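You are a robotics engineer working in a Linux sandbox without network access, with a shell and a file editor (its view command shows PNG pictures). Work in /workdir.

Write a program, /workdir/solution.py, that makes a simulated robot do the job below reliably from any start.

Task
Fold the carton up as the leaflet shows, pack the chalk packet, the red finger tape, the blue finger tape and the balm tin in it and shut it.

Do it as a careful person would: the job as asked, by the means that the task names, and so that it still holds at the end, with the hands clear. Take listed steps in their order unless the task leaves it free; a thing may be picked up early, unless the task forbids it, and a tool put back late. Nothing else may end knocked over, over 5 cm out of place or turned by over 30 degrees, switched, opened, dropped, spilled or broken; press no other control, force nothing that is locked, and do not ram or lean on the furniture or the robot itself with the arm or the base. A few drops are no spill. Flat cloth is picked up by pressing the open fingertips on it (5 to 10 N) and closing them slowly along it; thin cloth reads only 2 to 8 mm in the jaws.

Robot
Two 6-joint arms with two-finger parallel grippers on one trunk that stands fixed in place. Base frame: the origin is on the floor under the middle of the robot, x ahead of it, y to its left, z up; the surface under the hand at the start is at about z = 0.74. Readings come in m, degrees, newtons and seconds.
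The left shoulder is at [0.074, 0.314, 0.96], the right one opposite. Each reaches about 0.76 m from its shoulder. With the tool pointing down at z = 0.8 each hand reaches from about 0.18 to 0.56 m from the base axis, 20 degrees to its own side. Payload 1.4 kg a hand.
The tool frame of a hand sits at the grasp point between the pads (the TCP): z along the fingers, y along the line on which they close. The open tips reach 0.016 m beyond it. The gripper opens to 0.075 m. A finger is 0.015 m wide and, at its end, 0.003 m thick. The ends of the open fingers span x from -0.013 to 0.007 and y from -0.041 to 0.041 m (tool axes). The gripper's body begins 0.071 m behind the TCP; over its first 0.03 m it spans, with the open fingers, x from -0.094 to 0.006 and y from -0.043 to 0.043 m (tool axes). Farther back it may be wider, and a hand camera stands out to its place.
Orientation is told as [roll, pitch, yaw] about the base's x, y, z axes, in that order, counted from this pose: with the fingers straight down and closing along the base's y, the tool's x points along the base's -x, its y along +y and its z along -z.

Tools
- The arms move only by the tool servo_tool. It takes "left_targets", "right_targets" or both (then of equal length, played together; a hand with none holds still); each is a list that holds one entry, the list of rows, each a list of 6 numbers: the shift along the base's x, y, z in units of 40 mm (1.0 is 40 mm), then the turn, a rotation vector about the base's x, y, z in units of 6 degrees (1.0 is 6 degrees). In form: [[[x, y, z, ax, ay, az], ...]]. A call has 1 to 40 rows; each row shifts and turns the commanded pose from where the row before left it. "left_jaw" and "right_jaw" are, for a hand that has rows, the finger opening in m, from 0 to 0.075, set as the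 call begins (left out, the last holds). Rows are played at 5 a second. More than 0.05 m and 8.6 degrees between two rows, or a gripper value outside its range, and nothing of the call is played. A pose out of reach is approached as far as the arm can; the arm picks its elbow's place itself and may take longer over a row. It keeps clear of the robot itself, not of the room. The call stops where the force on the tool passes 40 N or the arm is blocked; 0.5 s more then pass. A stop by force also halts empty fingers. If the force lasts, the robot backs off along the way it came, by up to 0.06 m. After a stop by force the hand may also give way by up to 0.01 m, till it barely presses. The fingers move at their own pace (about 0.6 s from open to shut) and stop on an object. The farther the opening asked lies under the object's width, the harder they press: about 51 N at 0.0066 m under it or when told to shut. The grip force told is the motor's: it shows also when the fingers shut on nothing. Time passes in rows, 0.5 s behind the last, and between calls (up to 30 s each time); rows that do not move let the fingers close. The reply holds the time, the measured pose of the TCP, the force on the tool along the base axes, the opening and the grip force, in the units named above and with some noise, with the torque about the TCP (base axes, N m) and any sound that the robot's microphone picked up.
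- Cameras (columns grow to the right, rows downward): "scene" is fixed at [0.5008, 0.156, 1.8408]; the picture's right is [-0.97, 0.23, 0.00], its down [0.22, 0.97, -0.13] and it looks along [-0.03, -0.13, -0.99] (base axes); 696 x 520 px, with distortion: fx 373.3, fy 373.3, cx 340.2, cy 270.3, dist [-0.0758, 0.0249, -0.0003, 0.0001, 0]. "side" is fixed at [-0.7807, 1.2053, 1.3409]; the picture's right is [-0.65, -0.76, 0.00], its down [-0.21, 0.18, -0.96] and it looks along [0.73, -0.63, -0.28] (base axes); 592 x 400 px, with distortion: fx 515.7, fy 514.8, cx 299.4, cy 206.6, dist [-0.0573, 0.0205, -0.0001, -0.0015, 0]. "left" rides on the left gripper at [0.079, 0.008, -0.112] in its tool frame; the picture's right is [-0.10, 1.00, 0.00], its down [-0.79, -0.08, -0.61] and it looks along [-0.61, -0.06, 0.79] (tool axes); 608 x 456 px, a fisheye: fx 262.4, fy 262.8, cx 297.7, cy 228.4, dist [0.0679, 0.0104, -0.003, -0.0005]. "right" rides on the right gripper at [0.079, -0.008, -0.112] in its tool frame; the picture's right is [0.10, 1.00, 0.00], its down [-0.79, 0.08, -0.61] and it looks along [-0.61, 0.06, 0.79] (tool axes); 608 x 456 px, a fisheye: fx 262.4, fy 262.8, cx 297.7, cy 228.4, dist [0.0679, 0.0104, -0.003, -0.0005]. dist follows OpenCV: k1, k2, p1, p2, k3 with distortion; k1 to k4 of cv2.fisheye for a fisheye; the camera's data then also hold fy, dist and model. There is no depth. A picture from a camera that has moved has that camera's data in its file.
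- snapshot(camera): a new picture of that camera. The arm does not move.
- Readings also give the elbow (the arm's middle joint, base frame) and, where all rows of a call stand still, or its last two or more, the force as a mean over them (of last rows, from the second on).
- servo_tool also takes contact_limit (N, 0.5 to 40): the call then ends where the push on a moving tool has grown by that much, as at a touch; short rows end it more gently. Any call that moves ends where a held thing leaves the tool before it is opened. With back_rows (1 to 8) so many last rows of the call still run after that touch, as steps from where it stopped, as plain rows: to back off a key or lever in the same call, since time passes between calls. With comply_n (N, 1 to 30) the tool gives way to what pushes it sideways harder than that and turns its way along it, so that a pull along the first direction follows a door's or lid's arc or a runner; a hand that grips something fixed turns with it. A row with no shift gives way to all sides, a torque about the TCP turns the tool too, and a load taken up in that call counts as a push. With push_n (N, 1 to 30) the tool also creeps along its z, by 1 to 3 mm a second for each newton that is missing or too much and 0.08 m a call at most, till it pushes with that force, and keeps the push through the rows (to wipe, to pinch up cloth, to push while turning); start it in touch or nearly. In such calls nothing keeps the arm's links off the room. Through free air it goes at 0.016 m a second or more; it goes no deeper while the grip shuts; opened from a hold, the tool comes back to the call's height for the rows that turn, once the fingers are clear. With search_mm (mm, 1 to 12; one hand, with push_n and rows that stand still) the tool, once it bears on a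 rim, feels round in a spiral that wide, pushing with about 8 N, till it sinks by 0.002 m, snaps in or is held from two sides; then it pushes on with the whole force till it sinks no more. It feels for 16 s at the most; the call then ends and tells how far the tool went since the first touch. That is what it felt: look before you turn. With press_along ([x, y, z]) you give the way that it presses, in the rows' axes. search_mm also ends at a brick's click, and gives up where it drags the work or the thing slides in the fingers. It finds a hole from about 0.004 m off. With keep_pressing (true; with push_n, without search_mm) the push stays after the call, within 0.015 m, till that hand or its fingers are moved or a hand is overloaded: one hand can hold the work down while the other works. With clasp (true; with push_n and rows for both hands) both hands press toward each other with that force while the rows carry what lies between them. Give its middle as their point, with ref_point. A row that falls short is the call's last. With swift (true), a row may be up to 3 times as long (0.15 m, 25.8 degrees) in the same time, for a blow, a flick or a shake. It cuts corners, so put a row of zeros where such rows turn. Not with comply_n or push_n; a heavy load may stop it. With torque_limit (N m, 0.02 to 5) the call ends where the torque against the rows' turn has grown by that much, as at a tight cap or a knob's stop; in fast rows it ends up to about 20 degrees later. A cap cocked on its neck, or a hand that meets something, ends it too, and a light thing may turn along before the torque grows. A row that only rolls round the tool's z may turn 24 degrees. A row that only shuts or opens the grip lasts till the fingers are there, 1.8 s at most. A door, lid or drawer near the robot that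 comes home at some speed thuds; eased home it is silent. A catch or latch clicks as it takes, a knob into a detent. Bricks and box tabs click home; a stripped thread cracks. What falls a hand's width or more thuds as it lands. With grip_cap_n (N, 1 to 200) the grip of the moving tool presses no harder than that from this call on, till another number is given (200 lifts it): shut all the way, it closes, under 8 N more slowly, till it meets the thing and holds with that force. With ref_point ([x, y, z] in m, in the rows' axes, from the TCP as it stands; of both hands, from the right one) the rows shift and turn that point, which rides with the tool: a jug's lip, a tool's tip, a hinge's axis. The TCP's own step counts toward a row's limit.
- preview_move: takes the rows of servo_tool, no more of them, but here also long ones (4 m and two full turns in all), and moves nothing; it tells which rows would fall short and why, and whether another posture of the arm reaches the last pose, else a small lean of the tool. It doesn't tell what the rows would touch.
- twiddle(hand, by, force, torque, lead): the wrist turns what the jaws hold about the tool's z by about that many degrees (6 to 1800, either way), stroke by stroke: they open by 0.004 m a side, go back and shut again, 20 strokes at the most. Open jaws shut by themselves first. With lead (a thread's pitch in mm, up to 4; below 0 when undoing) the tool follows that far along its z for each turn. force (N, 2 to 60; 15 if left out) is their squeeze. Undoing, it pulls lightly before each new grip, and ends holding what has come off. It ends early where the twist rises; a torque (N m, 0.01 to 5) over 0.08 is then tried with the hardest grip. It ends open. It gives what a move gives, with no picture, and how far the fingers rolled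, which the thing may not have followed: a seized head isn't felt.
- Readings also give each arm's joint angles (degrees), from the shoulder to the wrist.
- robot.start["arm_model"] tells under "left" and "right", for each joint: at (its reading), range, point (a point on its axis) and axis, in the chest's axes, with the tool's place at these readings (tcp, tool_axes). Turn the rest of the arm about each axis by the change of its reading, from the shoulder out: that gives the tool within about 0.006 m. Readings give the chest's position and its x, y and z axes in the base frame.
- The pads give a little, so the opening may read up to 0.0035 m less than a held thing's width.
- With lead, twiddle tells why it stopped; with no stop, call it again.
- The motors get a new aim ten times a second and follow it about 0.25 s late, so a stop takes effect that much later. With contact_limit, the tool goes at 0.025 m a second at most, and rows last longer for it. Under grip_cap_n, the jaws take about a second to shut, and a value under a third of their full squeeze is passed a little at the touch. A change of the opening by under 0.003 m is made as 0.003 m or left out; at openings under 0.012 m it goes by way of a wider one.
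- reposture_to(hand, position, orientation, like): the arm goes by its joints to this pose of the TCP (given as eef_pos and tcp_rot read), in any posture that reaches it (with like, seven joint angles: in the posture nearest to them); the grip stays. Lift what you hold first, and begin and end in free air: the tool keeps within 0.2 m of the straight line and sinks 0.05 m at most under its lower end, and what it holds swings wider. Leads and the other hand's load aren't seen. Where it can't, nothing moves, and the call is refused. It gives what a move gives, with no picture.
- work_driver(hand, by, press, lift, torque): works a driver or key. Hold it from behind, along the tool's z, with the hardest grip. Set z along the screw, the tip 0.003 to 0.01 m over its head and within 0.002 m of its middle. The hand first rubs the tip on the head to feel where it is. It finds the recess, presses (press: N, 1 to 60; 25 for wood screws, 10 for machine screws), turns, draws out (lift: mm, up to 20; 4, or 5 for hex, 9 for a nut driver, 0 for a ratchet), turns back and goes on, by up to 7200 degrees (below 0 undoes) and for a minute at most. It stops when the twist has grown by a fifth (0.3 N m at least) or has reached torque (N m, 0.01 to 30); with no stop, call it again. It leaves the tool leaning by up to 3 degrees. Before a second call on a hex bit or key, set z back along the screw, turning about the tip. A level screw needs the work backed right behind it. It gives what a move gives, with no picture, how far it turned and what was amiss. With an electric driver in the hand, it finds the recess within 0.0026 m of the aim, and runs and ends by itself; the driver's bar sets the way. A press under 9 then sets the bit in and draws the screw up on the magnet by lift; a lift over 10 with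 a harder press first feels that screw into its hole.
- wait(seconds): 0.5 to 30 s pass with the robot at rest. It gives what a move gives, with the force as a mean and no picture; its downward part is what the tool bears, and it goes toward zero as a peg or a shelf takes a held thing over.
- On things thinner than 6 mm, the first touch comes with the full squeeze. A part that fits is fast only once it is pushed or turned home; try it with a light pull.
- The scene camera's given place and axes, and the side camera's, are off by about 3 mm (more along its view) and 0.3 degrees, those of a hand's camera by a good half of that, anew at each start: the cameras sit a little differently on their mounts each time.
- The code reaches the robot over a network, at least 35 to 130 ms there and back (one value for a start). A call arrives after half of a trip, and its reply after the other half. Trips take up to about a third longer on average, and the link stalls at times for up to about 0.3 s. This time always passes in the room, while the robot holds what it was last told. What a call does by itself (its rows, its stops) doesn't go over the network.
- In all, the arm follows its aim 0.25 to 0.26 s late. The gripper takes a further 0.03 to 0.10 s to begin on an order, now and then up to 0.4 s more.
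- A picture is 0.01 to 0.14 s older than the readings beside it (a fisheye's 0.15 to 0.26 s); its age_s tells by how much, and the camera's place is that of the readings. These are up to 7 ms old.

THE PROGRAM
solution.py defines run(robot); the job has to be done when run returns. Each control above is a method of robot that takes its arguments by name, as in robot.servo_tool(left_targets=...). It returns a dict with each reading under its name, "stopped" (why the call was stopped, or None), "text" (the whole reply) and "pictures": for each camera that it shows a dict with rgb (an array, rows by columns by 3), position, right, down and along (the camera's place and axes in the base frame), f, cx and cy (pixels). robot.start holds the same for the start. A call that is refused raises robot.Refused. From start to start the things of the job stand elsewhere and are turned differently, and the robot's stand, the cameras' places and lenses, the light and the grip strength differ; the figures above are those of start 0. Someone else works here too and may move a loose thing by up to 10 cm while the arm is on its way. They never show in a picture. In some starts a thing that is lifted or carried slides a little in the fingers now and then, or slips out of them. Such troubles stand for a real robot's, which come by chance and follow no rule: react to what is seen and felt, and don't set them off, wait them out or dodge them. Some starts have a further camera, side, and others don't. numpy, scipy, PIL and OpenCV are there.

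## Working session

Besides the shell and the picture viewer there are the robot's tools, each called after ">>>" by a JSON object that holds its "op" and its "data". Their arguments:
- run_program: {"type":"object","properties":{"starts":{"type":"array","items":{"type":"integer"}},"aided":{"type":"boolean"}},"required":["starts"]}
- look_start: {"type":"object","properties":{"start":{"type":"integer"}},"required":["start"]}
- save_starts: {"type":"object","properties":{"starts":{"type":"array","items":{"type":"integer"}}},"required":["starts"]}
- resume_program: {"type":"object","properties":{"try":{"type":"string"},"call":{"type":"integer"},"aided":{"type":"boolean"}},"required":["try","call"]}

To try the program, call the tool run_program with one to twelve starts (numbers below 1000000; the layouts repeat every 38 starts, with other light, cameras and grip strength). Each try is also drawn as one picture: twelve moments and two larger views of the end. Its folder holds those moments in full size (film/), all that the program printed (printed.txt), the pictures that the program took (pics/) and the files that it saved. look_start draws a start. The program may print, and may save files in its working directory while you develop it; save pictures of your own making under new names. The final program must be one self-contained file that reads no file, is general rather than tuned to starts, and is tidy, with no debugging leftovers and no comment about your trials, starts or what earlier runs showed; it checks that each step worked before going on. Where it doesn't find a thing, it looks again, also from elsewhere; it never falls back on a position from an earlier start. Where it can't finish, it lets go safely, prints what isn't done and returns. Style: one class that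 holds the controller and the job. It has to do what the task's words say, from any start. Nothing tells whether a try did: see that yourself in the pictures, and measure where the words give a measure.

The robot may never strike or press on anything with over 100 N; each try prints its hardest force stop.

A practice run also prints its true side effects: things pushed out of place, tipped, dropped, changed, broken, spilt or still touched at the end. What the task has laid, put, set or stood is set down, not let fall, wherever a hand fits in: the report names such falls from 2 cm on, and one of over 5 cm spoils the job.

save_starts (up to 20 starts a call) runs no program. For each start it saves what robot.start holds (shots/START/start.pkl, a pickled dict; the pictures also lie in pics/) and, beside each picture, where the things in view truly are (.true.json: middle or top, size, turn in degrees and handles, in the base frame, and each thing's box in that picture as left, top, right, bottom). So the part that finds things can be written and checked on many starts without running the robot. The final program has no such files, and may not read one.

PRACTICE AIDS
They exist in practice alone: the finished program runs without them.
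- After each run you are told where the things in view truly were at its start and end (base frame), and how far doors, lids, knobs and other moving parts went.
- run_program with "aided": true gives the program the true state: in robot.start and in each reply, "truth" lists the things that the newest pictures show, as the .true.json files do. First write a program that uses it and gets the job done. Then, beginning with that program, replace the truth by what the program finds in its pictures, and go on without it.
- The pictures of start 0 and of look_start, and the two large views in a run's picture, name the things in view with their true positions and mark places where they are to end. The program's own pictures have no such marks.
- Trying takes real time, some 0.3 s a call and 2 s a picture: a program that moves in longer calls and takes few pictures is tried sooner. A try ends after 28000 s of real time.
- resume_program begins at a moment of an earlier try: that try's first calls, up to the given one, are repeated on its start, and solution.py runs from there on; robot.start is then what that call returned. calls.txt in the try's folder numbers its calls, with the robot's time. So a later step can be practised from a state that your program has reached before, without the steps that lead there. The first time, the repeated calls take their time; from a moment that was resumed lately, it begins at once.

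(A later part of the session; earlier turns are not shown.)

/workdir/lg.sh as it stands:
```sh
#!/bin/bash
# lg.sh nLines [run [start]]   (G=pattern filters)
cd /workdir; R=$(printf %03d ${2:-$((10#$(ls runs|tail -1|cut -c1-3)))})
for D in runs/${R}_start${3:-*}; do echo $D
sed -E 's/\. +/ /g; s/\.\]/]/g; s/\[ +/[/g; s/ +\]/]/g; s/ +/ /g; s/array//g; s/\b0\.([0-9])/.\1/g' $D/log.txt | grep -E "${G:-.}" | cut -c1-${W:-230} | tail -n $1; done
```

>>> {"op": "resume_program", "data": {"try": "157_start326", "call": 1438, "aided": true}}

```text
start 326: the program ran to its end; ended at 1682 s after 176 calls; force stops 0; side effects: kit balm was dropped, not set down; balm tin was let fall 15 cm into its place; picture: runs/164_start326/film.png
truly, at the start (base frame, m): carton middle [0.446, -0.018, 0.741], turned 168.0 degrees; chalk packet middle [0.375, 0.365, 0.752], turned 114.0 degrees; carton inside top [0.446, -0.02, 0.743], turned 168.0 degrees; finger tape middle [0.585, 0.295, 0.75], turned -139.0 degrees; finger tape middle [0.6, -0.28, 0.75], turned 64.0 degrees; balm tin middle [0.668, -0.381, 0.75], turned -23.0 degrees; carton right front ear middle [0.351, 0.113, 0.741], turned to -0.0 degrees (shut 90.0, open 0.0); carton right side middle [0.328, 0.008, 0.741], turned to 0.0 degrees (shut 90.0, open 0.0); carton lid flap middle [0.381, -0.315, 0.741], turned to 0.0 degrees (shut 90.0, open 0.0); carton front wall middle [0.469, 0.086, 0.741], turned to -0.0 degrees (shut 90.0, open 0.0); carton wall top middle [0.475, 0.113, 0.741], turned to -0.0 degrees (shut 90.0, open 0.0); carton inner wall middle [0.481, 0.14, 0.741], turned to -0.0 degrees (shut 90.0, open 0.0); carton right back ear middle [0.305, -0.095, 0.741], turned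 to 0.0 degrees (shut 90.0, open 0.0); carton right lid wing middle [0.292, -0.2, 0.741], turned to 0.0 degrees (shut 90.0, open 0.0); carton lid middle [0.401, -0.22, 0.741], turned to 0.0 degrees (shut 90.0, open 0.0); carton back wall middle [0.423, -0.122, 0.741], turned to -0.0 degrees (shut 90.0, open 0.0)
truly, at the end (base frame, m): carton middle [0.469, 0.186, 0.741], turned 133.0 degrees; chalk packet middle [0.417, 0.199, 0.755], turned 132.0 degrees; carton inside top [0.468, 0.185, 0.743], turned 133.0 degrees; finger tape middle [0.477, 0.136, 0.753], turned 85.0 degrees; finger tape middle [0.472, 0.25, 0.753], turned 98.0 degrees; balm tin middle [0.438, 0.042, 0.762], turned -67.0 degrees; carton right side middle [0.404, 0.256, 0.766], turned to 90.3 degrees (shut 90.0, open 0.0); carton right back ear middle [0.366, 0.183, 0.766], turned to 91.2 degrees (shut 90.0, open 0.0); carton right lid wing middle [0.253, 0.109, 0.762], turned to 90.5 degrees (shut 90.0, open 0.0); carton wall top middle [0.527, 0.239, 0.791], turned to 89.5 degrees (shut 90.0, open 0.0); carton inner wall middle [0.524, 0.237, 0.766], turned to 89.7 degrees (shut 90.0, open 0.0); carton front wall middle [0.529, 0.242, 0.766], turned to 89.4 degrees (shut 90.0, open 0.0); carton back wall middle [0.392, 0.113, 0.742], turned to 1.2 degrees (shut 90.0, open 0.0); carton lid flap middle [0.253, -0.017, 0.76], turned to 49.5 degrees (shut 90.0, open 0.0); carton left lid wing middle [0.378, -0.024, 0.762], turned to 92.7 degrees (shut 90.0, open 0.0); carton lid middle [0.318, 0.044, 0.743], turned to -0.7 degrees (shut 90.0, open 0.0)
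truly, parts that move: carton right front ear turns from 90 (shut) to 0 (open) degrees: -0 at the start, -0 to 89.6 on the way, 89.6 at the end; carton right side turns from 90 (shut) to 0 (open) degrees: 0 at the start, 0 to 90.3 on the way, 90.3 at the end; carton lid flap turns from 90 (shut) to 0 (open) degrees: 0 at the start, 0 to 49.6 on the way, 49.5 at the end; carton front wall turns from 90 (shut) to 0 (open) degrees: -0 at the start, -0 to 89.4 on the way, 89.4 at the end; carton wall top turns from 90 (shut) to 0 (open) degrees: -0 at the start, -0 to 89.5 on the way, 89.5 at the end; carton inner wall turns from 90 (shut) to 0 (open) degrees: -0 at the start, -0 to 89.7 on the way, 89.7 at the end; carton right back ear turns from 90 (shut) to 0 (open) degrees: 0 at the start, 0 to 91.4 on the way, 91.2 at the end; carton right lid wing turns from 90 (shut) to 0 (open) degrees: 0 at the start, 0 to 90.5 on the way, 90.5 at the end
Trying again: the carton does not look as expected
Trying again: the work is too near for the right hand
Trying again: the work is too near for the right hand
Trying again: the work is too near for the right hand
Trying again: the work is too near for the right hand
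Trying again: the work is too near for the right hand
Trying again: the work is too near for the right hand
Trying again: the work is too near for the right hand
Trying again: the work is too near for the right hand
Trying again: the work is too near for the right hand
Trying again: the work is too near for the right hand
Trying again: the work is too near for the right hand
```

```bash
cd /workdir && cp good_156.py solution.py; G='^[^~]*$' ./lg.sh 300 164 | grep -v "blocked" | cut -c1-200 | head -75
```

```text
runs/164_start326
1449 item balm .81 [.672 -.382 0] [0] e=[-1 -1] z=.75 tilt=0
1449 > set_aside balm tin
1451 > carry balm tin
1478 item balm .83 [.583 -.375 0] [0] e=[-1 0] z=.75 tilt=0
1492 SOUND heard: thud
1494 DROPPED (.48, -.04) [([.47, -.051, .768], 150)]
1494 #### pack_item chalk packet t=1569 real=42
1504 le [.413 .054] 177.9 q=.74 e=[-2.1 -2.2 -.1] bw=29/30
1504 item chal .84 [.37 .021 176] [0] e=[-1 -4] z=.755 tilt=0
1504 #### pack_item red finger tape t=1581 real=49
1509 le [.413 .053] 177.8 q=.74 e=[-1.5 -2.5 -.2] bw=30/30
1509 item red .96 [.458 .017 0] [0] e=[1 -5] z=.753 tilt=0
1509 #### pack_item blue finger tape t=1583 real=51
1520 ri [.412 .059] 177.9 q=.84 e=[-2.5 3.1 -.1] bw=29/30
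1520 item blue .83 [.376 .102 0] [0] e=[-1 5] z=.753 tilt=0
1520 #### pack_item balm tin t=1596 real=58
1525 ri [.412 .058] 177.9 q=.75 e=[-2.7 2.2 -.1] bw=29/30
1525 item balm .00 None [] 
1525 > search balm tin
1525 > look_around balm tin
1532 item balm .77 [.486 -.049 0] [2] e=[11 3] z=.768 tilt=150
1541 item balm .72 [.483 -.045 0] [2] e=[8 6] z=.768 tilt=150
1544 > carry balm tin .025
1557 !! STOP stopped in row 8 (right hand): the held thing left the tool; the commanded pose is now the measured one
1557 SOUND heard: thud, thud
1578 sc [.474 .183] 133.6 q=.51 e=[.8 -2.8 .6] bw=15/1 lbe=92/70
1578 !! FAULT Fault('the carton does not look as expected') [('look', 1918), ('look_in', 1942), ('peer', 1147), ('note', 2073), ('note', 889)] 
1584 ri [.474 .186] 133.1 q=.82 e=[.4 .2 .1] bw=0/1 lbe=92/70
1584 item balm .00 None [] 
1584 > search balm tin
1584 > look_around balm tin
1589 item balm .73 [.457 .051 0] [2] e=[15 9] z=.762 tilt=158
1595 item balm .68 [.422 .185 0] [2] e=[-20 143] z=.762 tilt=158
1602 item balm .69 [.429 .187 0] [2] e=[-13 145] z=.762 tilt=158
1602 #### crease_wing -1 t=1670 real=120
1608 ri [.477 .182] 132.9 q=.67 e=[3.8 -3.7 -.1] lbe=92/70 lw=92/93
1608 #### crease_wing 1 t=1674 real=123
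1608 !! FAULT OutOfReach('the work is too near for the right hand') [('<lambda>', 1576), ('look', 1153), ('peer', 1145), ('choose', 614)] 
1613 !! FAULT OutOfReach('the work is too near for the right hand') [('<lambda>', 1576), ('look', 1153), ('peer', 1145), ('choose', 614)] 
1613 !! FAULT OutOfReach('the work is too near for the right hand') [('<lambda>', 1576), ('look', 1153), ('peer', 1145), ('choose', 614)] 
1613 !! FAULT OutOfReach('the work is too near for the right hand') [('<lambda>', 1576), ('look', 1153), ('peer', 1145), ('choose', 614)] 
1613 !! FAULT OutOfReach('the work is too near for the right hand') [('<lambda>', 1576), ('look', 1153), ('peer', 1145), ('choose', 614)] 
1613 !! FAULT OutOfReach('the work is too near for the right hand') [('<lambda>', 1576), ('look', 1153), ('peer', 1145), ('choose', 614)] 
1613 !! FAULT OutOfReach('the work is too near for the right hand') [('<lambda>', 1576), ('look', 1153), ('peer', 1145), ('choose', 614)] 
1613 !! FAULT OutOfReach('the work is too near for the right hand') [('<lambda>', 1576), ('look', 1153), ('peer', 1145), ('choose', 614)] 
1613 !! FAULT OutOfReach('the work is too near for the right hand') [('<lambda>', 1576), ('look', 1153), ('peer', 1145), ('choose', 614)] 
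1613 !! FAULT OutOfReach('the work is too near for the right hand') [('<lambda>', 1576), ('look', 1153), ('peer', 1145), ('choose', 614)] 
1613 !! FAULT OutOfReach('the work is too near for the right hand') [('<lambda>', 1576), ('look', 1153), ('peer', 1145), ('choose', 614)] 
1613 EXC [('exp5', 2188), ('pack', 1888), ('crease_lid', 1554), ('f', 2127), ('crease_wing', 1576), ('fold', 1167), ('persist', 508)] Fault("the lid's right wing does not stay up")
```

```bash
cd /workdir; cmp solution.py good_156.py && echo same; wc -l solution.py src/*.py; diff -rq src src_156
```

```text
same
  1922 solution.py
   132 src/a_head.py
   315 src/a_shape.py
    58 src/b_class.py
   281 src/c_arm.py
   244 src/d_see.py
   179 src/e_about.py
   439 src/f_fold.py
   286 src/g_pack.py
    85 src/h_shut.py
  3941 total
Files src/a_shape.py and src_156/a_shape.py differ
Files src/b_class.py and src_156/b_class.py differ
Files src/c_arm.py and src_156/c_arm.py differ
Files src/d_see.py and src_156/d_see.py differ
Files src/e_about.py and src_156/e_about.py differ
Files src/f_fold.py and src_156/f_fold.py differ
Files src/g_pack.py and src_156/g_pack.py differ
Files src/h_shut.py and src_156/h_shut.py differ
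```

```bash
cd /workdir; cat src/g_pack.py
```

```text
    # ------------------------------------------------------------------ the things

    def in_the_way(self, name, point):
        """Whether the item, at this point, would be under the blank on its route, or under a hand that reaches far."""
        room = ITEMS[name].radius + 0.045
        for place in self.route:
            x, y = (about(UP, -place[2]) @ np.r_[point[:2] - place[:2], 0])[:2]
            if np.hypot(max(0, abs(x) - 0.135), max(0, y - 0.31, -0.17 - y)) < room:
                return True
        return any(np.linalg.norm((place + 0.17 * self.homeward(ITEMS[other].hand, place) - point)[:2]) < room
                   for other, place in self.items.items() if other != name and self.distance(other) > 0.64)

    def make_room(self):
        """Set aside the things that lie where the carton is to be slid and folded, and slide it there."""
        self.route = [self.place + np.r_[self.first_bench[:2] - self.place[:2], wrap(self.bench[2] - self.place[2])] * part
                      for part in np.linspace(0.2, 1, 5)] + [self.bench]
        for name in sorted(ITEMS, key=self.distance):
            self.clear_away(name)
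        self.bring(self.first_bench[0])
        self.route = [self.bench]

    def clear_away(self, name):
        def look():
            self.search(name)
            if self.in_the_way(name, self.items[name]):
                self.close_look(name)

        self.persist(f"the {name} cannot be moved out of the way", look,
                     lambda: not self.in_the_way(name, self.items[name]), lambda _: self.set_aside(name), 5)

    def distance(self, name):
        """How far the item lies from its arm's foot."""
        return np.linalg.norm(self.items.get(name, TABLE_MIDDLE)[:2] - self.arms[ITEMS[name].hand].points[0, :2])

    def look_around(self, name, point):
        """Look for the item all round a point, from high over it and from three sides."""
        hand = ITEMS[name].hand
        for angle in 0, 55, -55:
            camera = about(UP, angle) @ self.homeward(hand, point)
            over = (raised(Way(point * [1, 1, 0] + camera * short, slant(camera, lean)), TABLE + 0.17)
                    for lean, short in ((10, 0), (25, 0.02), (35, 0.07), (45, 0.14)))
            way = next((way for way in over if not self.hindrance(hand, [way])), None)
            if way and name not in self.items:
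                self.travel(hand, way, JAW)
                self.find_items([self.view(hand)], [name], point, 0.17)

    def search(self, name):
        """Look for an item whose place is not known: where it was lost, with the scene camera, with the hands' cameras."""
        if name not in self.items and name in self.astray:
            self.look_around(name, self.astray[name])
        if name not in self.items:
            self.find_items(self.overview(), [name])
        for (hand, side), y, x in product(HANDS.items(), (0.34, 0.18), (0.3, 0.47)):
            if name not in self.items:
                self.withdraw(self.other(hand))
                self.travel(hand, Way(np.array([x, side * y, TABLE + 0.17]), slant(-X, 20)), JAW)
                self.find_items([self.view(hand)], [name])
        if name not in self.items:
            raise Fault(f"the {name} is nowhere to be seen")

    def grasps(self, name, lean, skews):
        """The ways of taking the item, with this lean, that keep the hand off the other things."""
        item, place = ITEMS[name], self.items[name]
        homeward = self.homeward(item.hand, place)
        if item.round:
            cameras = [about(UP, angle) @ homeward for angle in (0, 30, -30, 60, -60, 90, -90)]
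        else:
            lengthwise = about(UP, place[2]) @ X
            cameras = [about(UP, skew) @ lengthwise * sign for skew in skews for sign in (1, -1)]
            cameras = [camera for camera in cameras if camera @ homeward > -0.3]
        point = np.r_[place[:2], TABLE + 0.006]
        stretch = ramp(lean, 44, 54)       # at full stretch the fingertips take the item short of its middle
        ways = [Way(point + stretch * (camera * item.radius * 0.48 + UP * 0.006), slant(camera, lean)) for camera in cameras]
        return [way for way in ways if self.spares(name, way)]

    def spares(self, name, way):
        """Whether the low parts of the hand stay clear of the other items, and of card that stands up."""
        low, card = hull(way)[hull(way)[:, 2] < TABLE + 0.045, :2], self.rim_points()
        return (np.linalg.norm(low[:, None] - card[card[:, 2] > TABLE + 0.02, :2], axis=2).min(initial=1) > 0.009
                and all(np.linalg.norm(low - place[:2], axis=1).min() > ITEMS[other].radius + 0.012
                        for other, place in self.items.items() if other != name))

    def reachable(self, hand, way):
        return not self.hindrance(hand, [raised(way, TABLE + 0.055), way], elbow=28)

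    def close_look(self, name):
        """Find the item anew from just over it; someone may have moved it."""
        hand = ITEMS[name].hand
        self.withdraw(self.other(hand))
        for _ in range(3):
            self.search(name)
            place = self.items[name]
            cameras = [about(UP, angle) @ self.homeward(hand, place) for angle in (0, 50, -50, 90, -90)]
            point = np.r_[place[:2], max(TABLE + 0.09, self.clearance(place, place), TABLE + self.lies[name].height + 0.04)]
            over = (Way(point + camera * short, slant(camera, lean)) for camera in cameras
                    for lean, short in ((10, 0), (0, -0.03), (25, 0.01), (35, 0.04), (45, 0.08), (45, 0.16)))
            self.travel(hand, self.choose(hand, ([way] for way in over))[0], JAW)
            _, seen, lie = self.find_item(self.view(hand), name, place, 0.13, 0.002)
            if seen is None:
                self.astray.setdefault(name, self.items.pop(name))
                continue
            self.items[name], self.lies[name] = seen, lie
            self.stock &= ~self.covered()
            if np.linalg.norm((seen - place)[:2]) < 0.04:
                return
        raise Fault(f"the {name} is not to be seen from close by")

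    def carry(self, name, take, put, headroom=0):
        """Take the item at one point of a path and set it down at another, or else back where it was.

        The headroom keeps an item that hangs low in the fingers from grazing what it is carried over.
        """
        hand, lie = ITEMS[name].hand, self.lies[name]

        def held():
            return abs(self.width(hand) - (ITEMS[name].height if lie.stands else 0.049)) < 0.009

        def set_down(way, extra):
            level = self.clearance(self.aim(hand).at, way.at) + extra + lie.stands * (lie.height - 0.02)
            self.rise(hand, level if lie.stands else TABLE + 0.03)
            for step in self.lifted(hand, way, level), way:
                if held():
                    self.travel(hand, step)
            if held():
                self.items[name] = np.r_[way.at[:2], np.degrees(np.arctan2(way.turn[1, 1], way.turn[0, 1])) + 90]
            else:
                self.astray[name] = self.arms[hand].emptied
                self.items.pop(name, None)
            self.grip(hand, self.width(hand) + 0.011 if held() else JAW, cap=200, rows=4)
            self.rise(hand, TABLE + 0.07)

        self.travel(hand, take, take.opening)
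        self.arms[hand].emptied = take.at
        if self.place_of(hand)[2] > take.at[2] + 0.005:       # an outstretched arm sticks on its way down
            self.move({hand: take._replace(force=-3 * UP)})
            if self.place_of(hand)[2] > take.at[2] + 0.009:
                raise Fault(f"a finger has come down on the {name}")
        self.grip(hand, 0, cap=14, rows=7)
        for way, extra in (put, headroom), (put, 0), (take, 0), (take, 0):
            try:
                return set_down(way, extra)
            except Fault as fault:
                print("Trying again:", fault)
                for each in self.lost:
                    self.take_over(each)
        raise Fault(f"the {name} cannot be set down")

    def free_spots(self, name):
        """Places on the bare table, in easy reach and out of the way, nearest to the item first."""
        hand = ITEMS[name].hand
        bare = shrunk(self.ground, 19)
        spots = TABLE_GRID[::3, ::3][bare[::3, ::3]]
        reach = np.linalg.norm((spots - self.arms[hand].points[0])[:, :2], axis=1)
        spots = spots[(reach < 0.53) & (spots[:, 0] > 0.33) & (spots[:, 1] > self.wall + 0.08)]
        for other, place in self.items.items():
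            if other != name:
                spots = spots[np.linalg.norm(spots[:, :2] - place[:2], axis=1) > ITEMS[other].radius + 0.075]
        spots = spots[np.argsort(np.linalg.norm(spots[:, :2] - self.items[name][:2], axis=1))]
        return [spot for spot in spots
                if not any(self.in_the_way(name, spot + 0.012 * way) for way in (X, Y, -X, -Y))][:40:4]

    def set_aside(self, name):
        """Move the item to a free spot, from where it is easily taken."""
        if self.lies[name].stands:
            return self.lay_down(name)
        hand, spots = ITEMS[name].hand, self.free_spots(name)
        takes = ((way, lean) for skews, lean in product(([0], [12, -12], [24, -24]), (5, 20, 35, 44, 48, 51, 54))
                 for way in self.grasps(name, lean, skews) if self.reachable(hand, way))
        take = None
        for take, lean in takes:
            for spot in spots:
                put = Way(spot + (take.at[2] - TABLE - 0.001) * UP, slant(self.homeward(hand, spot), lean))
                if self.spares(name, put) and self.reachable(hand, put):
                    return self.carry(name, take, put)
        if take:
            raise Fault(f"the {name} cannot be set aside")
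        self.draw_near(name)

    def lay_down(self, name):
        """Take an item that stands on an edge by its faces to a free spot, and tip it over there, face up."""
        def awkward(way):
            return 0.03 * way.turn[2, 2] - min(0.02, card.query(hull(way))[0].min())

        hand, lie, place = ITEMS[name].hand, self.lies[name], self.items[name]
        face, card, high = about(UP, place[2]) @ X, KDTree(self.rim_points()), TABLE + lie.height - 0.022
        takes = [Way(np.r_[place[:2], high], slant(sign * np.cross(UP, face), lean, face, tilt), opening=0.05)
                 for sign, lean, tilt in product((1, -1), (0, 15, 30, 45), (0, 12, -12, 24, -24))]
        take = next((way for way in sorted(takes, key=awkward) if self.reachable(hand, way)), None)
        if take is None:
            return self.draw_near(name)
        lean = np.degrees(np.arctan2(take.turn[2, 0], -take.turn[2, 2]))
        plans = []
        for spot in self.free_spots(name):
            turn = slant(self.homeward(hand, spot), lean)
            over = -turn[:, 1] * np.sign(take.turn[:, 1] @ face)
            put = Way(np.r_[spot[:2], high] - 0.03 * over, turn)
            plans.append([put] + [put._replace(at=put.at + 0.012 * UP + way * over) for way in (0, 0.06)])
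        put, *push = self.choose(hand, plans, elbow=28)
        self.carry(name, take, put)
        if name in self.items:
            self.travel(hand, push[0], JAW)
            self.move({hand: push[1]}, step=0.005)
            self.items[name], self.lies[name] = np.r_[(push[0].at + push[1].at)[:2] / 2, 0], LIES[name][0]

    def draw_near(self, name):
        """Hook the shut fingers over the far edge of an item that cannot be taken where it lies, and pull it nearer."""
        def plan(length, tilt, sign):
            return [Way(hook + pull * part, slant(sign * np.cross(UP, homeward), 0, -homeward, tilt - 170 * part), opening=0)
                    for part in np.linspace(0, length, 4)]

        def free(length):
            track = np.r_[place[:2], TABLE] + np.linspace(0, length, 8)[:, None] * pull
            return all(self.gap(other, track).min() > item.radius + 0.005 for other in set(self.items) - {name})

        item, place = ITEMS[name], self.items[name]
        homeward, axes = self.homeward(item.hand, place), about(UP, place[2]).T[:2]
        pull = homeward if item.round else max([*axes, *-axes], key=homeward.dot)
        depth = (item.solids[0][1][:, :2] @ axes @ pull).max()
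        hook = np.r_[place[:2], TABLE + item.height - 0.008] - pull * (depth + 0.017)
        plans = product(filter(free, (0.17, 0.1, 0.05)), (35, 45, 50, 55, 59), (1, -1))
        start, *ways = self.choose(item.hand, (plan(*choice) for choice in plans), elbow=28)
        self.travel(item.hand, start, 0)
        self.move({item.hand: ways + [ways[-1]._replace(at=ways[-1].at - 0.01 * pull)]}, step=0.007)
        self.rise(item.hand, TABLE + 0.06)
        self.items[name] = place + np.r_[(ways[-1].at - start.at - 0.01 * pull)[:2], 0]

    def pack(self):
        for name in ITEMS:
            self.pack_item(name)
        if self.astray and self.folds["back wall"] < 28:        # flattened by a thing that has fallen on the lid
            if self.folds["back wall"] < 10:
                self.crease_lid()
            self.fold_back()

    def packed(self, name):
        x, y = (about(UP, -self.place[2]) @ np.r_[self.items[name][:2] - self.place[:2], 0])[:2]
        return abs(x) < 0.08 and abs(y) < 0.065

    def gap(self, name, points):
        """How far the points lie from the item."""
        item, place = ITEMS[name], self.items[name]
        offsets = abs((points - np.r_[place[:2], TABLE]) @ about(UP, place[2]))[:, :2]
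        if item.round:
            return np.linalg.norm(offsets, axis=1) - item.radius
        return np.linalg.norm((offsets - item.solids[0][1].max(0)[:2]).clip(0), axis=1)

    def slot(self, name):
        """The item's own place in the carton, or the nearest one where it and the fingers have room."""
        grid = np.array([ITEMS[name].slot, *product(np.linspace(-0.052, 0.052, 27), np.linspace(-0.04, 0.04, 21))])
        spots = self.at(0, 0) - grid @ [self.robotward, self.near * self.lidward]
        cost = np.linalg.norm(grid - grid[0], axis=1)
        for other in filter(self.packed, set(self.items) - {name}):
            for along, room in (0, 0.031), (0.031, 0.01), (-0.031, 0.01):
                cost += 30 * (room - self.gap(other, spots + along * self.robotward)).clip(0)
        return spots[cost.argmin()]

    def pack_item(self, name):
        item, hand = ITEMS[name], ITEMS[name].hand

        def look():
            self.withdraw(self.other(hand))
            self.look_in(hand)
            _, seen, lie = self.find_item(self.inside, name, self.slot(name), 0.03, 0.001)
            if seen is None:
                self.close_look(name)
            else:
                self.items[name], self.lies[name] = seen, lie

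        def act(_):
            if self.lies[name].stands:
                return self.lay_down(name)
            for lean, swerve in product((8, 17, 26, 32, 38), (0, 25) if item.round else (0,)):
                camera = self.outward(hand) * cos(swerve) + self.robotward * sin(swerve) if item.round else self.robotward
                put = Way(self.slot(name) + (0.005 + CARD) * UP, slant(camera, lean))
                take = next((way for way in self.grasps(name, lean, [0]) if self.reachable(hand, way)), None)
                if take and self.reachable(hand, put):
                    return self.carry(name, take, put, 0.025)
            self.set_aside(name)

        self.persist(f"the {name} does not get into the carton", look,
                     lambda: self.packed(name) and not self.lies[name].stands, act, 8)

    def look_in(self, hand):
        turn = slant(self.robotward, 5, -self.outward(hand), 15)
        way = Way(self.at(0, 0, 0.12) + self.outward(hand) * 0.01 - self.robotward * 0.02, turn)
        self.inside = self.peer(hand, way, {"back wall": (0, 60)} if self.astray else {})
```

```bash
cd /workdir; diff src_156/d_see.py src/d_see.py; diff src_156/a_shape.py src/a_shape.py; cat x_extra.py
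```

```text
122,129c122,124
<         """The item's place, if the view shows it within the span of the centre."""
<         item = ITEMS[name]
<         score, place = match(view, item.solids, "ground", centre, span,
<                              [0] if item.round else np.arange(0, 360, 10), cell, item.height)
<         if score > 0.6:
<             return match(view, item.solids, "ground", place, 3 * cell,
<                          place[2] + ([0] if item.round else np.arange(-8, 9, 2)), cell / 2, item.height)
<         return 0, None
---
>         """How well the view shows the item within the span of the centre; its place; and how it lies."""
>         def seek(centre, span, headings, cell):
>             return match(view, lie.solids, "ground", centre, span, headings, cell, lie.height * (1 - lie.stands / 2), lie.face)
131c126,143
<     def find_items(self, views, names):
---
>         found = [(0, None, None)]
>         for tipped, lie in enumerate(LIES[name] if name in self.astray else LIES[name][:1]):
>             turns = lie.stands or not ITEMS[name].round
>             headings = np.arange(0, 360, 10) if turns else [0]
>             score, place = seek(centre, span, headings, cell)
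>             if lie.stands and score > 0.4:      # the outline of a tall thing depends on where it stands
>                 score, place = seek(place, 0.025, headings, cell)
>             if (score > 0.66 and self.vacant(name, place)) if tipped else score > 0.6:
>                 found.append((*seek(place, 3 * cell, place[2] + (np.arange(-8, 9, 2) if turns else [0]), cell / 2), lie))
>         return max(found, key=lambda entry: entry[0])
> 
>     def vacant(self, name, place):
>         """Whether the item could be there, rather than the wall, the leaflet or another item."""
>         point = np.array([[*place[:2], TABLE]])
>         return (place[1] > self.wall + 0.01 and np.linalg.norm(self.leaflet - point, axis=1).min(initial=1) > 0.012
>                 and all(self.gap(other, point)[0] > 0.005 for other in set(self.items) - {name}))
> 
>     def find_items(self, views, names, centre=TABLE_MIDDLE, span=(0.36, 0.62)):
133,134c145,146
<             score, place = max((self.find_item(view, name, TABLE_MIDDLE, (0.36, 0.62), 0.003) for view in views),
<                                key=lambda entry: entry[0])
---
>             score, *found = max((self.find_item(view, name, centre, span, 0.003) for view in views),
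>                                 key=lambda entry: entry[0])
136c148
<                 self.items[name] = place
---
>                 self.items[name], self.lies[name] = found
87a88,108
> FROM_THE_SIDE = {"balm tin": [("mirror", prism(disc(0.025), 0, 0.011)), ("green", prism(disc(0.025), 0.011, 0.02))]}
> FROM_BELOW = {name: [("white", ITEMS[name].solids[0][1])] for name in ("chalk packet", "balm tin")}
> 
> # How an item rests: its solids, the way its printed face looks, its height, and whether that is on an edge.
> Lie = namedtuple("Lie", "solids face height stands")
> 
> 
> def lies(name):
>     """The item as it should lie, and then as it may land when it falls: on any edge, or face down."""
>     item = ITEMS[name]
>     yield Lie(item.solids, UP, item.height, False)
>     for angle in (0,) if item.round else (0, 90, 180, 270):
>         turn = about(Y, 90) @ about(UP, angle)
>         solids = [(kind, (solid - item.height / 2 * UP) @ turn.T) for kind, solid in FROM_THE_SIDE.get(name, item.solids)]
>         half = solids[0][1][:, 2].max()
>         yield Lie([(kind, solid + half * UP) for kind, solid in solids], X, 2 * half, True)
>     if name in FROM_BELOW:
>         yield Lie(FROM_BELOW[name], UP, item.height, False)
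> 
> 
> LIES = {name: list(lies(name)) for name in ITEMS}
193a215
>         "mirror": lambda: np.maximum(likeness(colour, "white"), 0.3 * likeness(colour, "ground")),
217c239
< def match(view, solids, around, centre, span, headings, cell, height=0.0):
---
> def match(view, solids, around, centre, span, headings, cell, height=0.0, face=UP):
220c242
<     The solids are (kind, corners), later ones hiding earlier ones, and stand on the kind `around`.
---
>     The solids are (kind, corners), stacked in the direction `face`, and stand on the kind `around`.
240c262,263
<         for (kind, _), outline in zip(solids, shadow):
---
>         order = 1 if (view.eye - middle) @ about(UP, heading) @ face > 0 else -1
>         for (kind, _), outline in list(zip(solids, shadow))[::order]:
245,246c268,270
<         score = np.prod([cv2.matchTemplate(seen, mask / max(1, mask.sum()), cv2.TM_CCORR).clip(0)
<                          for seen, mask in zip(maps, masks)], 0) ** (1 / len(kinds))
---
>         weights = [min(1, mask.sum() * cell ** 2 / 3e-4) for mask in masks]
>         score = np.prod([cv2.matchTemplate(seen, mask / max(1, mask.sum()), cv2.TM_CCORR).clip(0) ** weight
>                          for seen, mask, weight in zip(maps, masks, weights)], 0) ** (1 / sum(weights))
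def graft(robot):
    c=Dev(robot,(160,256,'326')); c.now=robot.start; c.k=1438
    o=pickle.load(open('/workdir/runs/154_start317/st_1210.pkl','rb')); c.folds,c.locked,c.route=o['folds'],o['locked'],[c.bench]
    c.place=np.r_[np.array([.41,.056])+c.off,178]
    for k,p in ('chalk packet',(.366,.025,178)),('red finger tape',(.453,.021,0)),('blue finger tape',(.372,.098,0)): c.items[k]=np.array(p)+np.r_[c.off,0]
    for h in HANDS: c.take_over(h); c.lost.add(h); c.find_command(h)
    return c
def exp3(robot):
    c=graft(robot)
    try: c.pack_item('balm tin'); c.shut(); c.recover(); c.mark('end')
    except Exception as x: c.log('EXC',[(f.name,f.lineno) for f in traceback.extract_tb(x.__traceback__)],repr(x))
def drop(c,name,xy,z,lean=20):
    hand=ITEMS[name].hand; c.close_look(name)
    take=next(w for l in (8,17,26,35,44) for w in c.grasps(name,l,[0]) if c.reachable(hand,w) and w.turn[:,0]@c.homeward(hand,w.at)>(.8 if not c.packed(name) else -1))
    c.travel(hand,take,JAW); c.grip(hand,0,cap=14,rows=7); c.rise(hand,TABLE+.03)
    p=np.r_[xy,TABLE+z]; w=c.lifted(hand,Way(np.r_[xy,TABLE],slant(c.homeward(hand,p),lean)),TABLE+z)
    c.travel(hand,w); c.move({hand:c.lifted(hand,Way(np.r_[xy[0]-.005,xy[1]+.05,TABLE],w.turn),TABLE+z-.01)},step=.03,jaws={hand:JAW},cap=200)
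    c.astray[name]=p+[0,.02,0]; del c.items[name]; c.call('wait',seconds=2); c.call('snapshot',camera=hand)
    c.log('DROPPED',xy,[(t['centre'],t['tilt']) for t in c.truth if t['name'] in name])
def exp4(robot):
    c=graft(robot); name='balm tin'
    try:
        c.close_look(name); c.set_aside(name)
        for xy in (.55,-.12),(.44,-.15),(.48,-.04),(.41,.03):
            drop(c,name,xy,.19); c.pack_item(name)
        c.shut(); c.recover(); c.mark('end')
    except Exception as x: c.log('EXC',[(f.name,f.lineno) for f in traceback.extract_tb(x.__traceback__)],repr(x))
    c.call('snapshot',camera='scene')
def stand(c,name,xy,a):
    item=ITEMS[name]; hand=item.hand; c.close_look(name)
    take=next(w for l in (44,35) for w in c.grasps(name,l,[0]) if c.reachable(hand,w))
    c.travel(hand,take,JAW); c.grip(hand,0,cap=14,rows=7); c.rise(hand,TABLE+.19)
    puts=[Way(np.r_[xy,TABLE+.028],slant(about(UP,a)@c.homeward(hand,np.r_[xy,0]),l)) for l in (-36,-28) for a in a]
    put=next(w for w in puts if not c.hindrance(hand,[w],25))
    c.move({hand:c.lifted(hand,put,TABLE+.17)}); c.move({hand:put},step=.01); c.grip(hand,JAW,cap=200); c.rise(hand,TABLE+.16)
    c.astray[name]=np.r_[xy,.9]+[0,-.03,0]; del c.items[name]; c.call('snapshot',camera=hand)
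    c.log('STOOD',xy,[(t['centre'],t['tilt']) for t in c.truth if t['name'] in name])
def exp5(robot):
    c=graft(robot); name='balm tin'
    try:
        c.close_look(name); c.set_aside(name)
        drop(c,name,(.48,-.04),.19); c.pack(); c.shut(); c.recover(); c.mark('end')
    except Exception as x: c.log('EXC',[(f.name,f.lineno) for f in traceback.extract_tb(x.__traceback__)],repr(x))
    c.call('snapshot',camera='scene')
```

```bash
cd /workdir; cat src/d_see.py; cat src/b_class.py
```

```text
    # ------------------------------------------------------------------ seeing

    def view(self, camera):
        """A new picture, with its colours taken against the table's and the camera's true place."""
        self.call("wait", seconds=0.5)
        view = develop(self.call("snapshot", camera=camera)["pictures"][camera])
        view.colour -= self.table_colour[camera]
        table = view.colour[(abs(view.colour) < [0.06, 0.06, 0.8]).all(2)]
        view.colour -= np.median(table, 0) if len(table) > 3000 else 0
        view.bare = self.edge + 0.012, self.foot - 0.005
        if camera in HANDS:
            self.arms[camera].droop += 0.12 * np.clip(self.load(camera) / STIFFNESS, -DEGREE, DEGREE)
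            read_tcp, read_turn = self.chain(camera, self.joints(camera))[:2]
            tcp, turn = self.pose(camera)
            view.mount = read_turn.T @ (view.eye - read_tcp), read_turn.T @ view.axes
            view.eye, view.axes = tcp + turn @ (view.mount[0] + self.arms[camera].error[17:]), turn @ view.mount[1]
        return view

    def fit(self, view, place, folds, doubt, reaches, parts=PARTS):
        """Shift the camera, the carton and its folds till the rims of the parts lie on the picture's edges.

        `doubt` tells how far each may be off: the camera's place and axes, the carton's place and
        heading, the folds that are neither flat nor locked. Returns the new place and folds, and the share of the rims that fit.
        """
        sigma = np.repeat(doubt * np.array([1, DEGREE, 1, DEGREE, DEGREE]), [3, 3, 2, 1, len(PARTS)])
        sigma[9:] *= [folds[part] != 0 and part not in self.locked for part in PARTS]
        moved = np.zeros(len(sigma))
        for reach in reaches:
            turns, shifts = panel_frames(place, folds)
            seen = seek_rims(view, turns, shifts, reach, parts)
            if seen is None:
                return place, folds, 0
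            axes = np.einsum("pij,pj->pi", turns, [np.cross(panel.outward, UP) for panel in PANELS.values()])
            pivots = shifts + np.einsum("pij,pj->pi", turns, [
                panel.outward * panel.crease + UP * CARD / 2 for panel in PANELS.values()])
            swing = (np.cross(seen.points[:, None] - pivots, seen.across[:, None]) * axes).sum(2)
            jacobian = seen.scale[:, None] * sigma * np.c_[
                -seen.across, -np.cross(seen.points - view.eye, seen.across), seen.across[:, :2],
                np.cross(seen.points - shifts[0], seen.across)[:, 2], swing * CARRIES[seen.owner]]
            step, trust = np.zeros(len(sigma)), seen.found * seen.weight
            for spread in reach / 2, reach / 3, reach / 5, reach / 5:
                weight = trust / (1 + ((seen.offset - jacobian @ step) / spread) ** 2) ** 2 / 2
                covariance = np.linalg.inv(jacobian.T @ (jacobian * weight[:, None]) + np.eye(len(sigma)))
                step = covariance @ (jacobian.T @ (weight * seen.offset) - moved)
            agree = trust @ (abs(seen.offset - jacobian @ step) < 1.2)
            moved, step = moved + step, step * sigma
            view.eye, view.axes = view.eye + step[:3], spin(step[3:6]) @ view.axes
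            view.doubt = (covariance * np.outer(sigma, sigma))[:6, :6]
            place = place + step[6:9] / [1, 1, DEGREE]
            folds = {part: folds[part] + change / DEGREE for part, change in zip(PARTS, step[9:])}
        return place, folds, agree / max(110, seen.weight @ np.maximum(seen.clear, seen.found))

    def find_folds(self, view, place, folds, spans, parts):
        """The folds, within their spans, at which the parts' rims agree best with the picture."""
        def score(trial):
            seen = seek_rims(view, *panel_frames(place, trial), coarse, parts)
            change = 0.02 * sum(abs(trial[part] - folds[part]) for part in spans)
            if seen is None:
                return -change
            weight = seen.weight * ramp(taken.query(seen.pixels)[0], 2, 6)      # another part's edge tells nothing
            return weight @ (seen.found * (1 - (seen.offset / (coarse + 1)) ** 2) - 0.4) - change

        others = seek_rims(view, *panel_frames(place, folds), 2, [part for part in PARTS if part not in parts])
        taken, coarse = KDTree(others.pixels if others else np.zeros((1, 2))), 2.0 * len(spans)
        grid = product(*(np.arange(low, high + 1, coarse) for low, high in spans.values()))
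        return max(({**folds, **dict(zip(spans, angles))} for angles in grid), key=score)

    def note(self, view, unsure):
        """Take the carton's place and folds from a hand's view; `unsure` gives spans for folds that have changed."""
        def carried(roots):
            return [part for part in PARTS if any(hangs_on(part, root) for root in roots)]

        def sought(place, folds):
            view.eye, view.axes = camera
            place, folds, _ = self.fit(view, place, folds, [0.001, 0.2, 0.015, 4, 2], (16, 10, 6, 3), sure)
            for number, spans in enumerate(searches):
                later = carried([part for others in searches[number + 1:] for part in others])
                folds = self.find_folds(view, place, folds, spans, [part for part in carried(spans) if part not in later])
            view.eye, view.axes = camera
            place, folds, share = self.fit(view, place, folds, [0.001, 0.2, 0.005, 1, 4], (6, 4, 3, 2))
            return share - 0.08 * (np.linalg.norm((place - self.place)[:2]) > 0.04), place, folds, view.eye, view.axes

        # Two folds in a row are sought together; otherwise each by itself, from the base outward.
        searches = [unsure] if len(unsure) == 2 else [{part: span} for part, span in unsure.items()]
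        sure = [part for part in PARTS if part not in carried(unsure)]
        guesses = [self.folds] + [{**self.folds, **{part: np.interp(share, [0, 1], span) for part, span in unsure.items()}}
                                  for share in (0.25, 0.45, 0.65) if unsure]
        camera, headings = (view.eye, view.axes), self.place[2] + np.arange(-36, 37, 3)
        best = sought(self.place, self.folds)
        for guess in guesses:
            if best[0] < FAIR_FIT + 0.14:
                view.eye, view.axes = camera
                place = match(view, card_solids(guess), "table", self.place, 0.14, headings, 0.004)[1]
                best = max(best, sought(place, guess), key=lambda entry: entry[0])
        self.misses = self.misses + 1 if best[0] < FAIR_FIT else 0
        if self.misses:
            self.place, self.folds = self.find_carton(self.overview(), guesses, headings)
            raise Fault("the carton does not look as expected")
        _, self.place, self.folds, view.eye, view.axes = best

    def overview(self):
        """Two views of the scene camera; the arms hide different parts of the table in them."""
        views = []
        for aside in 0.13, HOME[1]:
            for hand in HANDS:
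                self.rise(hand, TABLE + 0.19)
            self.move({hand: Way(np.r_[HOME[0], aside * side, TABLE + 0.19], DOWN) for hand, side in HANDS.items()},
                      step=0.03, degrees=7)
            views.append(self.view("scene"))
        return views

    def find_carton(self, views, guesses, headings):
        """The carton's place in the scene camera's views, and the best of the guesses of its folds."""
        found = [(*match(view, card_solids(folds), "table", TABLE_MIDDLE, (0.25, 0.35), headings, 0.008), view, folds)
                 for view in views for folds in guesses]
        score, place, view, folds = max(found, key=lambda entry: entry[0])
        if score < 0.5:
            raise Fault("the carton is not to be seen")
        return self.fit(view, place, folds, [0, 0, 0.02, 5, 5], (6, 3, 2))[0], folds

    def find_item(self, view, name, centre, span, cell):
        """How well the view shows the item within the span of the centre; its place; and how it lies."""
        def seek(centre, span, headings, cell):
            return match(view, lie.solids, "ground", centre, span, headings, cell, lie.height * (1 - lie.stands / 2), lie.face)

        found = [(0, None, None)]
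        for tipped, lie in enumerate(LIES[name] if name in self.astray else LIES[name][:1]):
            turns = lie.stands or not ITEMS[name].round
            headings = np.arange(0, 360, 10) if turns else [0]
            score, place = seek(centre, span, headings, cell)
            if lie.stands and score > 0.4:      # the outline of a tall thing depends on where it stands
                score, place = seek(place, 0.025, headings, cell)
            if (score > 0.66 and self.vacant(name, place)) if tipped else score > 0.6:
                found.append((*seek(place, 3 * cell, place[2] + (np.arange(-8, 9, 2) if turns else [0]), cell / 2), lie))
        return max(found, key=lambda entry: entry[0])

    def vacant(self, name, place):
        """Whether the item could be there, rather than the wall, the leaflet or another item."""
        point = np.array([[*place[:2], TABLE]])
        return (place[1] > self.wall + 0.01 and np.linalg.norm(self.leaflet - point, axis=1).min(initial=1) > 0.012
                and all(self.gap(other, point)[0] > 0.005 for other in set(self.items) - {name}))

    def find_items(self, views, names, centre=TABLE_MIDDLE, span=(0.36, 0.62)):
        for name in names:
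            score, *found = max((self.find_item(view, name, centre, span, 0.003) for view in views),
                                key=lambda entry: entry[0])
            if score > 0.65:
                self.items[name], self.lies[name] = found

    def covered(self):
        """Where on the table's grid the items lie."""
        cells = np.zeros(TABLE_GRID.shape[:2], bool)
        for name, place in self.items.items():
            cells |= np.linalg.norm(TABLE_GRID[..., :2] - place[:2], axis=2) < ITEMS[name].radius + 0.012
        return cells

    def survey(self):
        """Find the blank, the things, the table's near edge, the wall on the right, the leaflet and the stock."""
        views = self.overview()
        self.place = self.find_carton(views, [self.folds], np.arange(0, 360, 4))[0]
        self.find_items(views, ITEMS)
        table, card, white = (chart(views, kind) for kind in ("table", "card", "white"))
        self.ground = patches(grown(table | card | self.covered(), 3), 19, 19)
        x, y = TABLE_GRID[..., 0], TABLE_GRID[..., 1]
        table = patches(table & self.ground, 7, 7)
        self.edge = np.percentile(np.where(table, x, 1).min(0)[abs(y[0]) < 0.55], 12) - 0.005
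        self.wall = np.percentile(np.where(table, y, 0).min(1)[abs(x[:, 0] - self.edge - 0.22) < 0.2], 15) - 0.005
        paper = white & ~self.ground & (x > self.place[0] + 0.14) & (abs(y) < 0.33)
        paper = patches(shrunk(grown(paper, 7), 7), 40, 5)
        black = np.array([chart([view], "black") for view in views])
        hidden = np.array([chart([view], "white") for view in views]) & ~paper       # by an arm
        black = (black | hidden).all(0) & black.any(0) & ~self.covered()
        self.stock = grown(shrunk(grown(black & (x > self.edge + 0.35) & (y > self.wall + 0.03), 5), 11), 13)
        self.leaflet = TABLE_GRID[paper]
        ahead = self.leaflet[:, 0]
        self.foot = np.percentile(ahead[ahead < ahead.min() + 0.04], 5) if len(ahead) else np.inf

    def plan_work(self):
        """Choose where the carton is folded, with its lid to the nearer side, and which hand takes which end."""
        lid_left = cos(self.place[2]) > 0
        self.front, self.back = ("right", "left") if lid_left else ("left", "right")
        self.near = -1 if lid_left else 1       # the side of the carton's own x that faces the robot
        y = max(-0.055, self.wall + 0.44) if lid_left else max(0.055, self.wall + 0.535)
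        self.bench = np.array([max(np.clip(self.foot - 0.145, 0.395, 0.41), self.edge + 0.07), y, 0 if lid_left else 180])
        self.first_bench = np.r_[max(np.clip(self.foot - 0.165, 0.35, 0.385), self.edge + 0.04), self.bench[1:]]

    def viewpoint(self, hand, spread, high):
        """A pose, drawn at random, from which the hand sees the blank: all of it from high up, or as at work."""
        side, homeward = HANDS[hand], self.homeward(hand, self.at(0, 0.07))
        for _ in range(100):
            x, y, z, roll, lean, tilt = spread.uniform([-0.1, -0.08, 0.06, -25, 0, -25], [0.11, 0.22, 0.13, 115, 30, 45])
            point, camera = np.r_[self.bench[:2] + [x, side * y], TABLE], about(UP, -side * roll) @ -X
            if high:
                camera = about(UP, roll - 45) @ homeward
                point, z, lean, tilt = self.at(0, 0.07) + camera * (0.1 + x) + homeward * y / 2, 0.2, lean / 2, tilt / 2
            way = raised(Way(point, slant(camera, lean, side * np.cross(UP, camera), tilt)), TABLE + z)
            if self.clear_of_room(way._replace(at=way.at + 0.03 * X)) and not self.hindrance(hand, [way], 50):
                return way
        raise Fault(f"the {hand} hand cannot get over the blank")

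    def calibrate(self, hand, spread):
        """Learn how the arm is off its told model, from its camera's views of the flat blank."""
        def misfit(error):
            rows = []
            for q, view, weight in sights:
                tcp, turn = self.true_pose(hand, q, error * ARM_ERROR)
                eye = tcp + turn @ (view.mount[0] + (error * ARM_ERROR)[17:])
                rows.append(weight @ np.r_[eye - view.eye, between(view.axes, turn @ view.mount[1])])
            return np.r_[np.ravel(rows), error]

        arm, sights = self.arms[hand], []
        arm.error = np.zeros(len(ARM_ERROR))
        for _ in range(2 * SIGHTS):
            high = len(sights) < 5
            self.move({hand: self.viewpoint(hand, spread, high)}, step=0.025, degrees=7)
            view = self.view(hand)
            if high:
                seen = match(view, card_solids(self.folds), "table", self.place, 0.08,
                             self.place[2] + np.arange(-12, 13, 2), 0.004)[1]
                twist = about(UP, self.place[2] - seen[2])
                view.eye, view.axes = np.r_[self.place[:2], 0] + twist @ (view.eye - np.r_[seen[:2], 0]), twist @ view.axes
            if self.fit(view, self.place, self.folds, [0.015, 4, 0, 0, 0], (20, 14, 10, 6, 3, 2))[2] < FAIR_FIT:
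                continue
            weight = np.linalg.inv(np.linalg.cholesky(view.doubt + np.diag(UNEXPLAINED ** 2)))
            sights.append((self.joints(hand) - FLEX * self.load(hand), view, weight))
            if len(sights) in (2, 5, 9, 15, SIGHTS):
                result = least_squares(misfit, arm.error / ARM_ERROR, loss="soft_l1", f_scale=1.5, max_nfev=20)
                arm.error = result.x * ARM_ERROR
            if len(sights) == SIGHTS:
                return np.median(abs(result.fun)) < 1.5
        return False

    def get_bearings(self):
        def learn(attempt):
            self.survey()
            self.plan_work()
            for hand in list(unlearnt):
                if self.calibrate(hand, np.random.default_rng(attempt)):
                    unlearnt.remove(hand)
                self.withdraw(hand)
                self.ground |= chart([self.view(hand)], "table")

        unlearnt = list(HANDS)
        self.persist("the cameras do not agree on where the carton is", lambda: None, lambda: not unlearnt, learn, 3)
class CartonPacker:
    """The controller and the job."""

    def __init__(self, robot):
        self.robot, self.now = robot, robot.start
        self.arms = {hand: self.make_arm(hand) for hand in HANDS}
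        self.lost = set()                       # hands whose commanded pose the robot has changed by itself
        self.clicks = 0
        self.table_colour = {camera: table_colour(develop(robot.start["pictures"][camera])) for camera in ("scene", *HANDS)}
        self.edge = self.wall = -np.inf         # x of the table's near edge, y of the wall on the right
        self.leaflet = np.zeros((0, 3))         # the part of the table that it covers
        self.foot = np.inf                      # the least x of that part
        self.stock = np.zeros(TABLE_GRID.shape[:2], bool)       # where other things stand at the back
        self.place = None                       # of the carton: x, y, heading
        self.folds = dict.fromkeys(PARTS, 0.0)
        self.locked = []                        # parts that the clicked tabs hold square
        self.misses = 0                         # looks in a row that did not show the carton as expected
        self.items, self.lies = {}, {}          # name: its place, and how it lies there
        self.astray = {}                        # name: where it left the fingers, or was missed; it may have tipped
        for hand in HANDS:
            self.arms[hand].bias = self.chain(hand, TRUE_POSTURE)[2][:3]
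            self.take_over(hand)

    def steps(self):
        return [("finding the carton and the things", self.get_bearings),
                ("making room", self.make_room),
                ("folding the sides up", self.fold_sides),
                ("folding the ears in", self.fold_ears),
                ("folding the front wall up and rolling it in", self.fold_front),
                ("creasing the lid's wings and flap", self.crease_lid),
                ("folding the back wall up", self.fold_back),
                ("packing", self.pack),
                ("shutting the lid", self.shut)]

    def work(self):
        """Do the steps in order, and leave the hands clear whatever comes of them."""
        steps = self.steps()
        for number, (_, step) in enumerate(steps):
            try:
                step()
            except Exception as trouble:
                print(f"Gave up: {trouble}. Not done:", "; ".join(name for name, _ in steps[number:]))
                break
        self.recover()

    def persist(self, failure, look, done, act, tries=4):
        """Look, and act till a look shows that it is done; `act` gets the number of its try."""
        for attempt in range(tries + 1):
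            try:
                look()
                if done():
                    return
                if attempt < tries:
                    act(attempt)
            except Fault as fault:
                print("Trying again:", fault)
                self.recover()
        raise Fault(failure)
```

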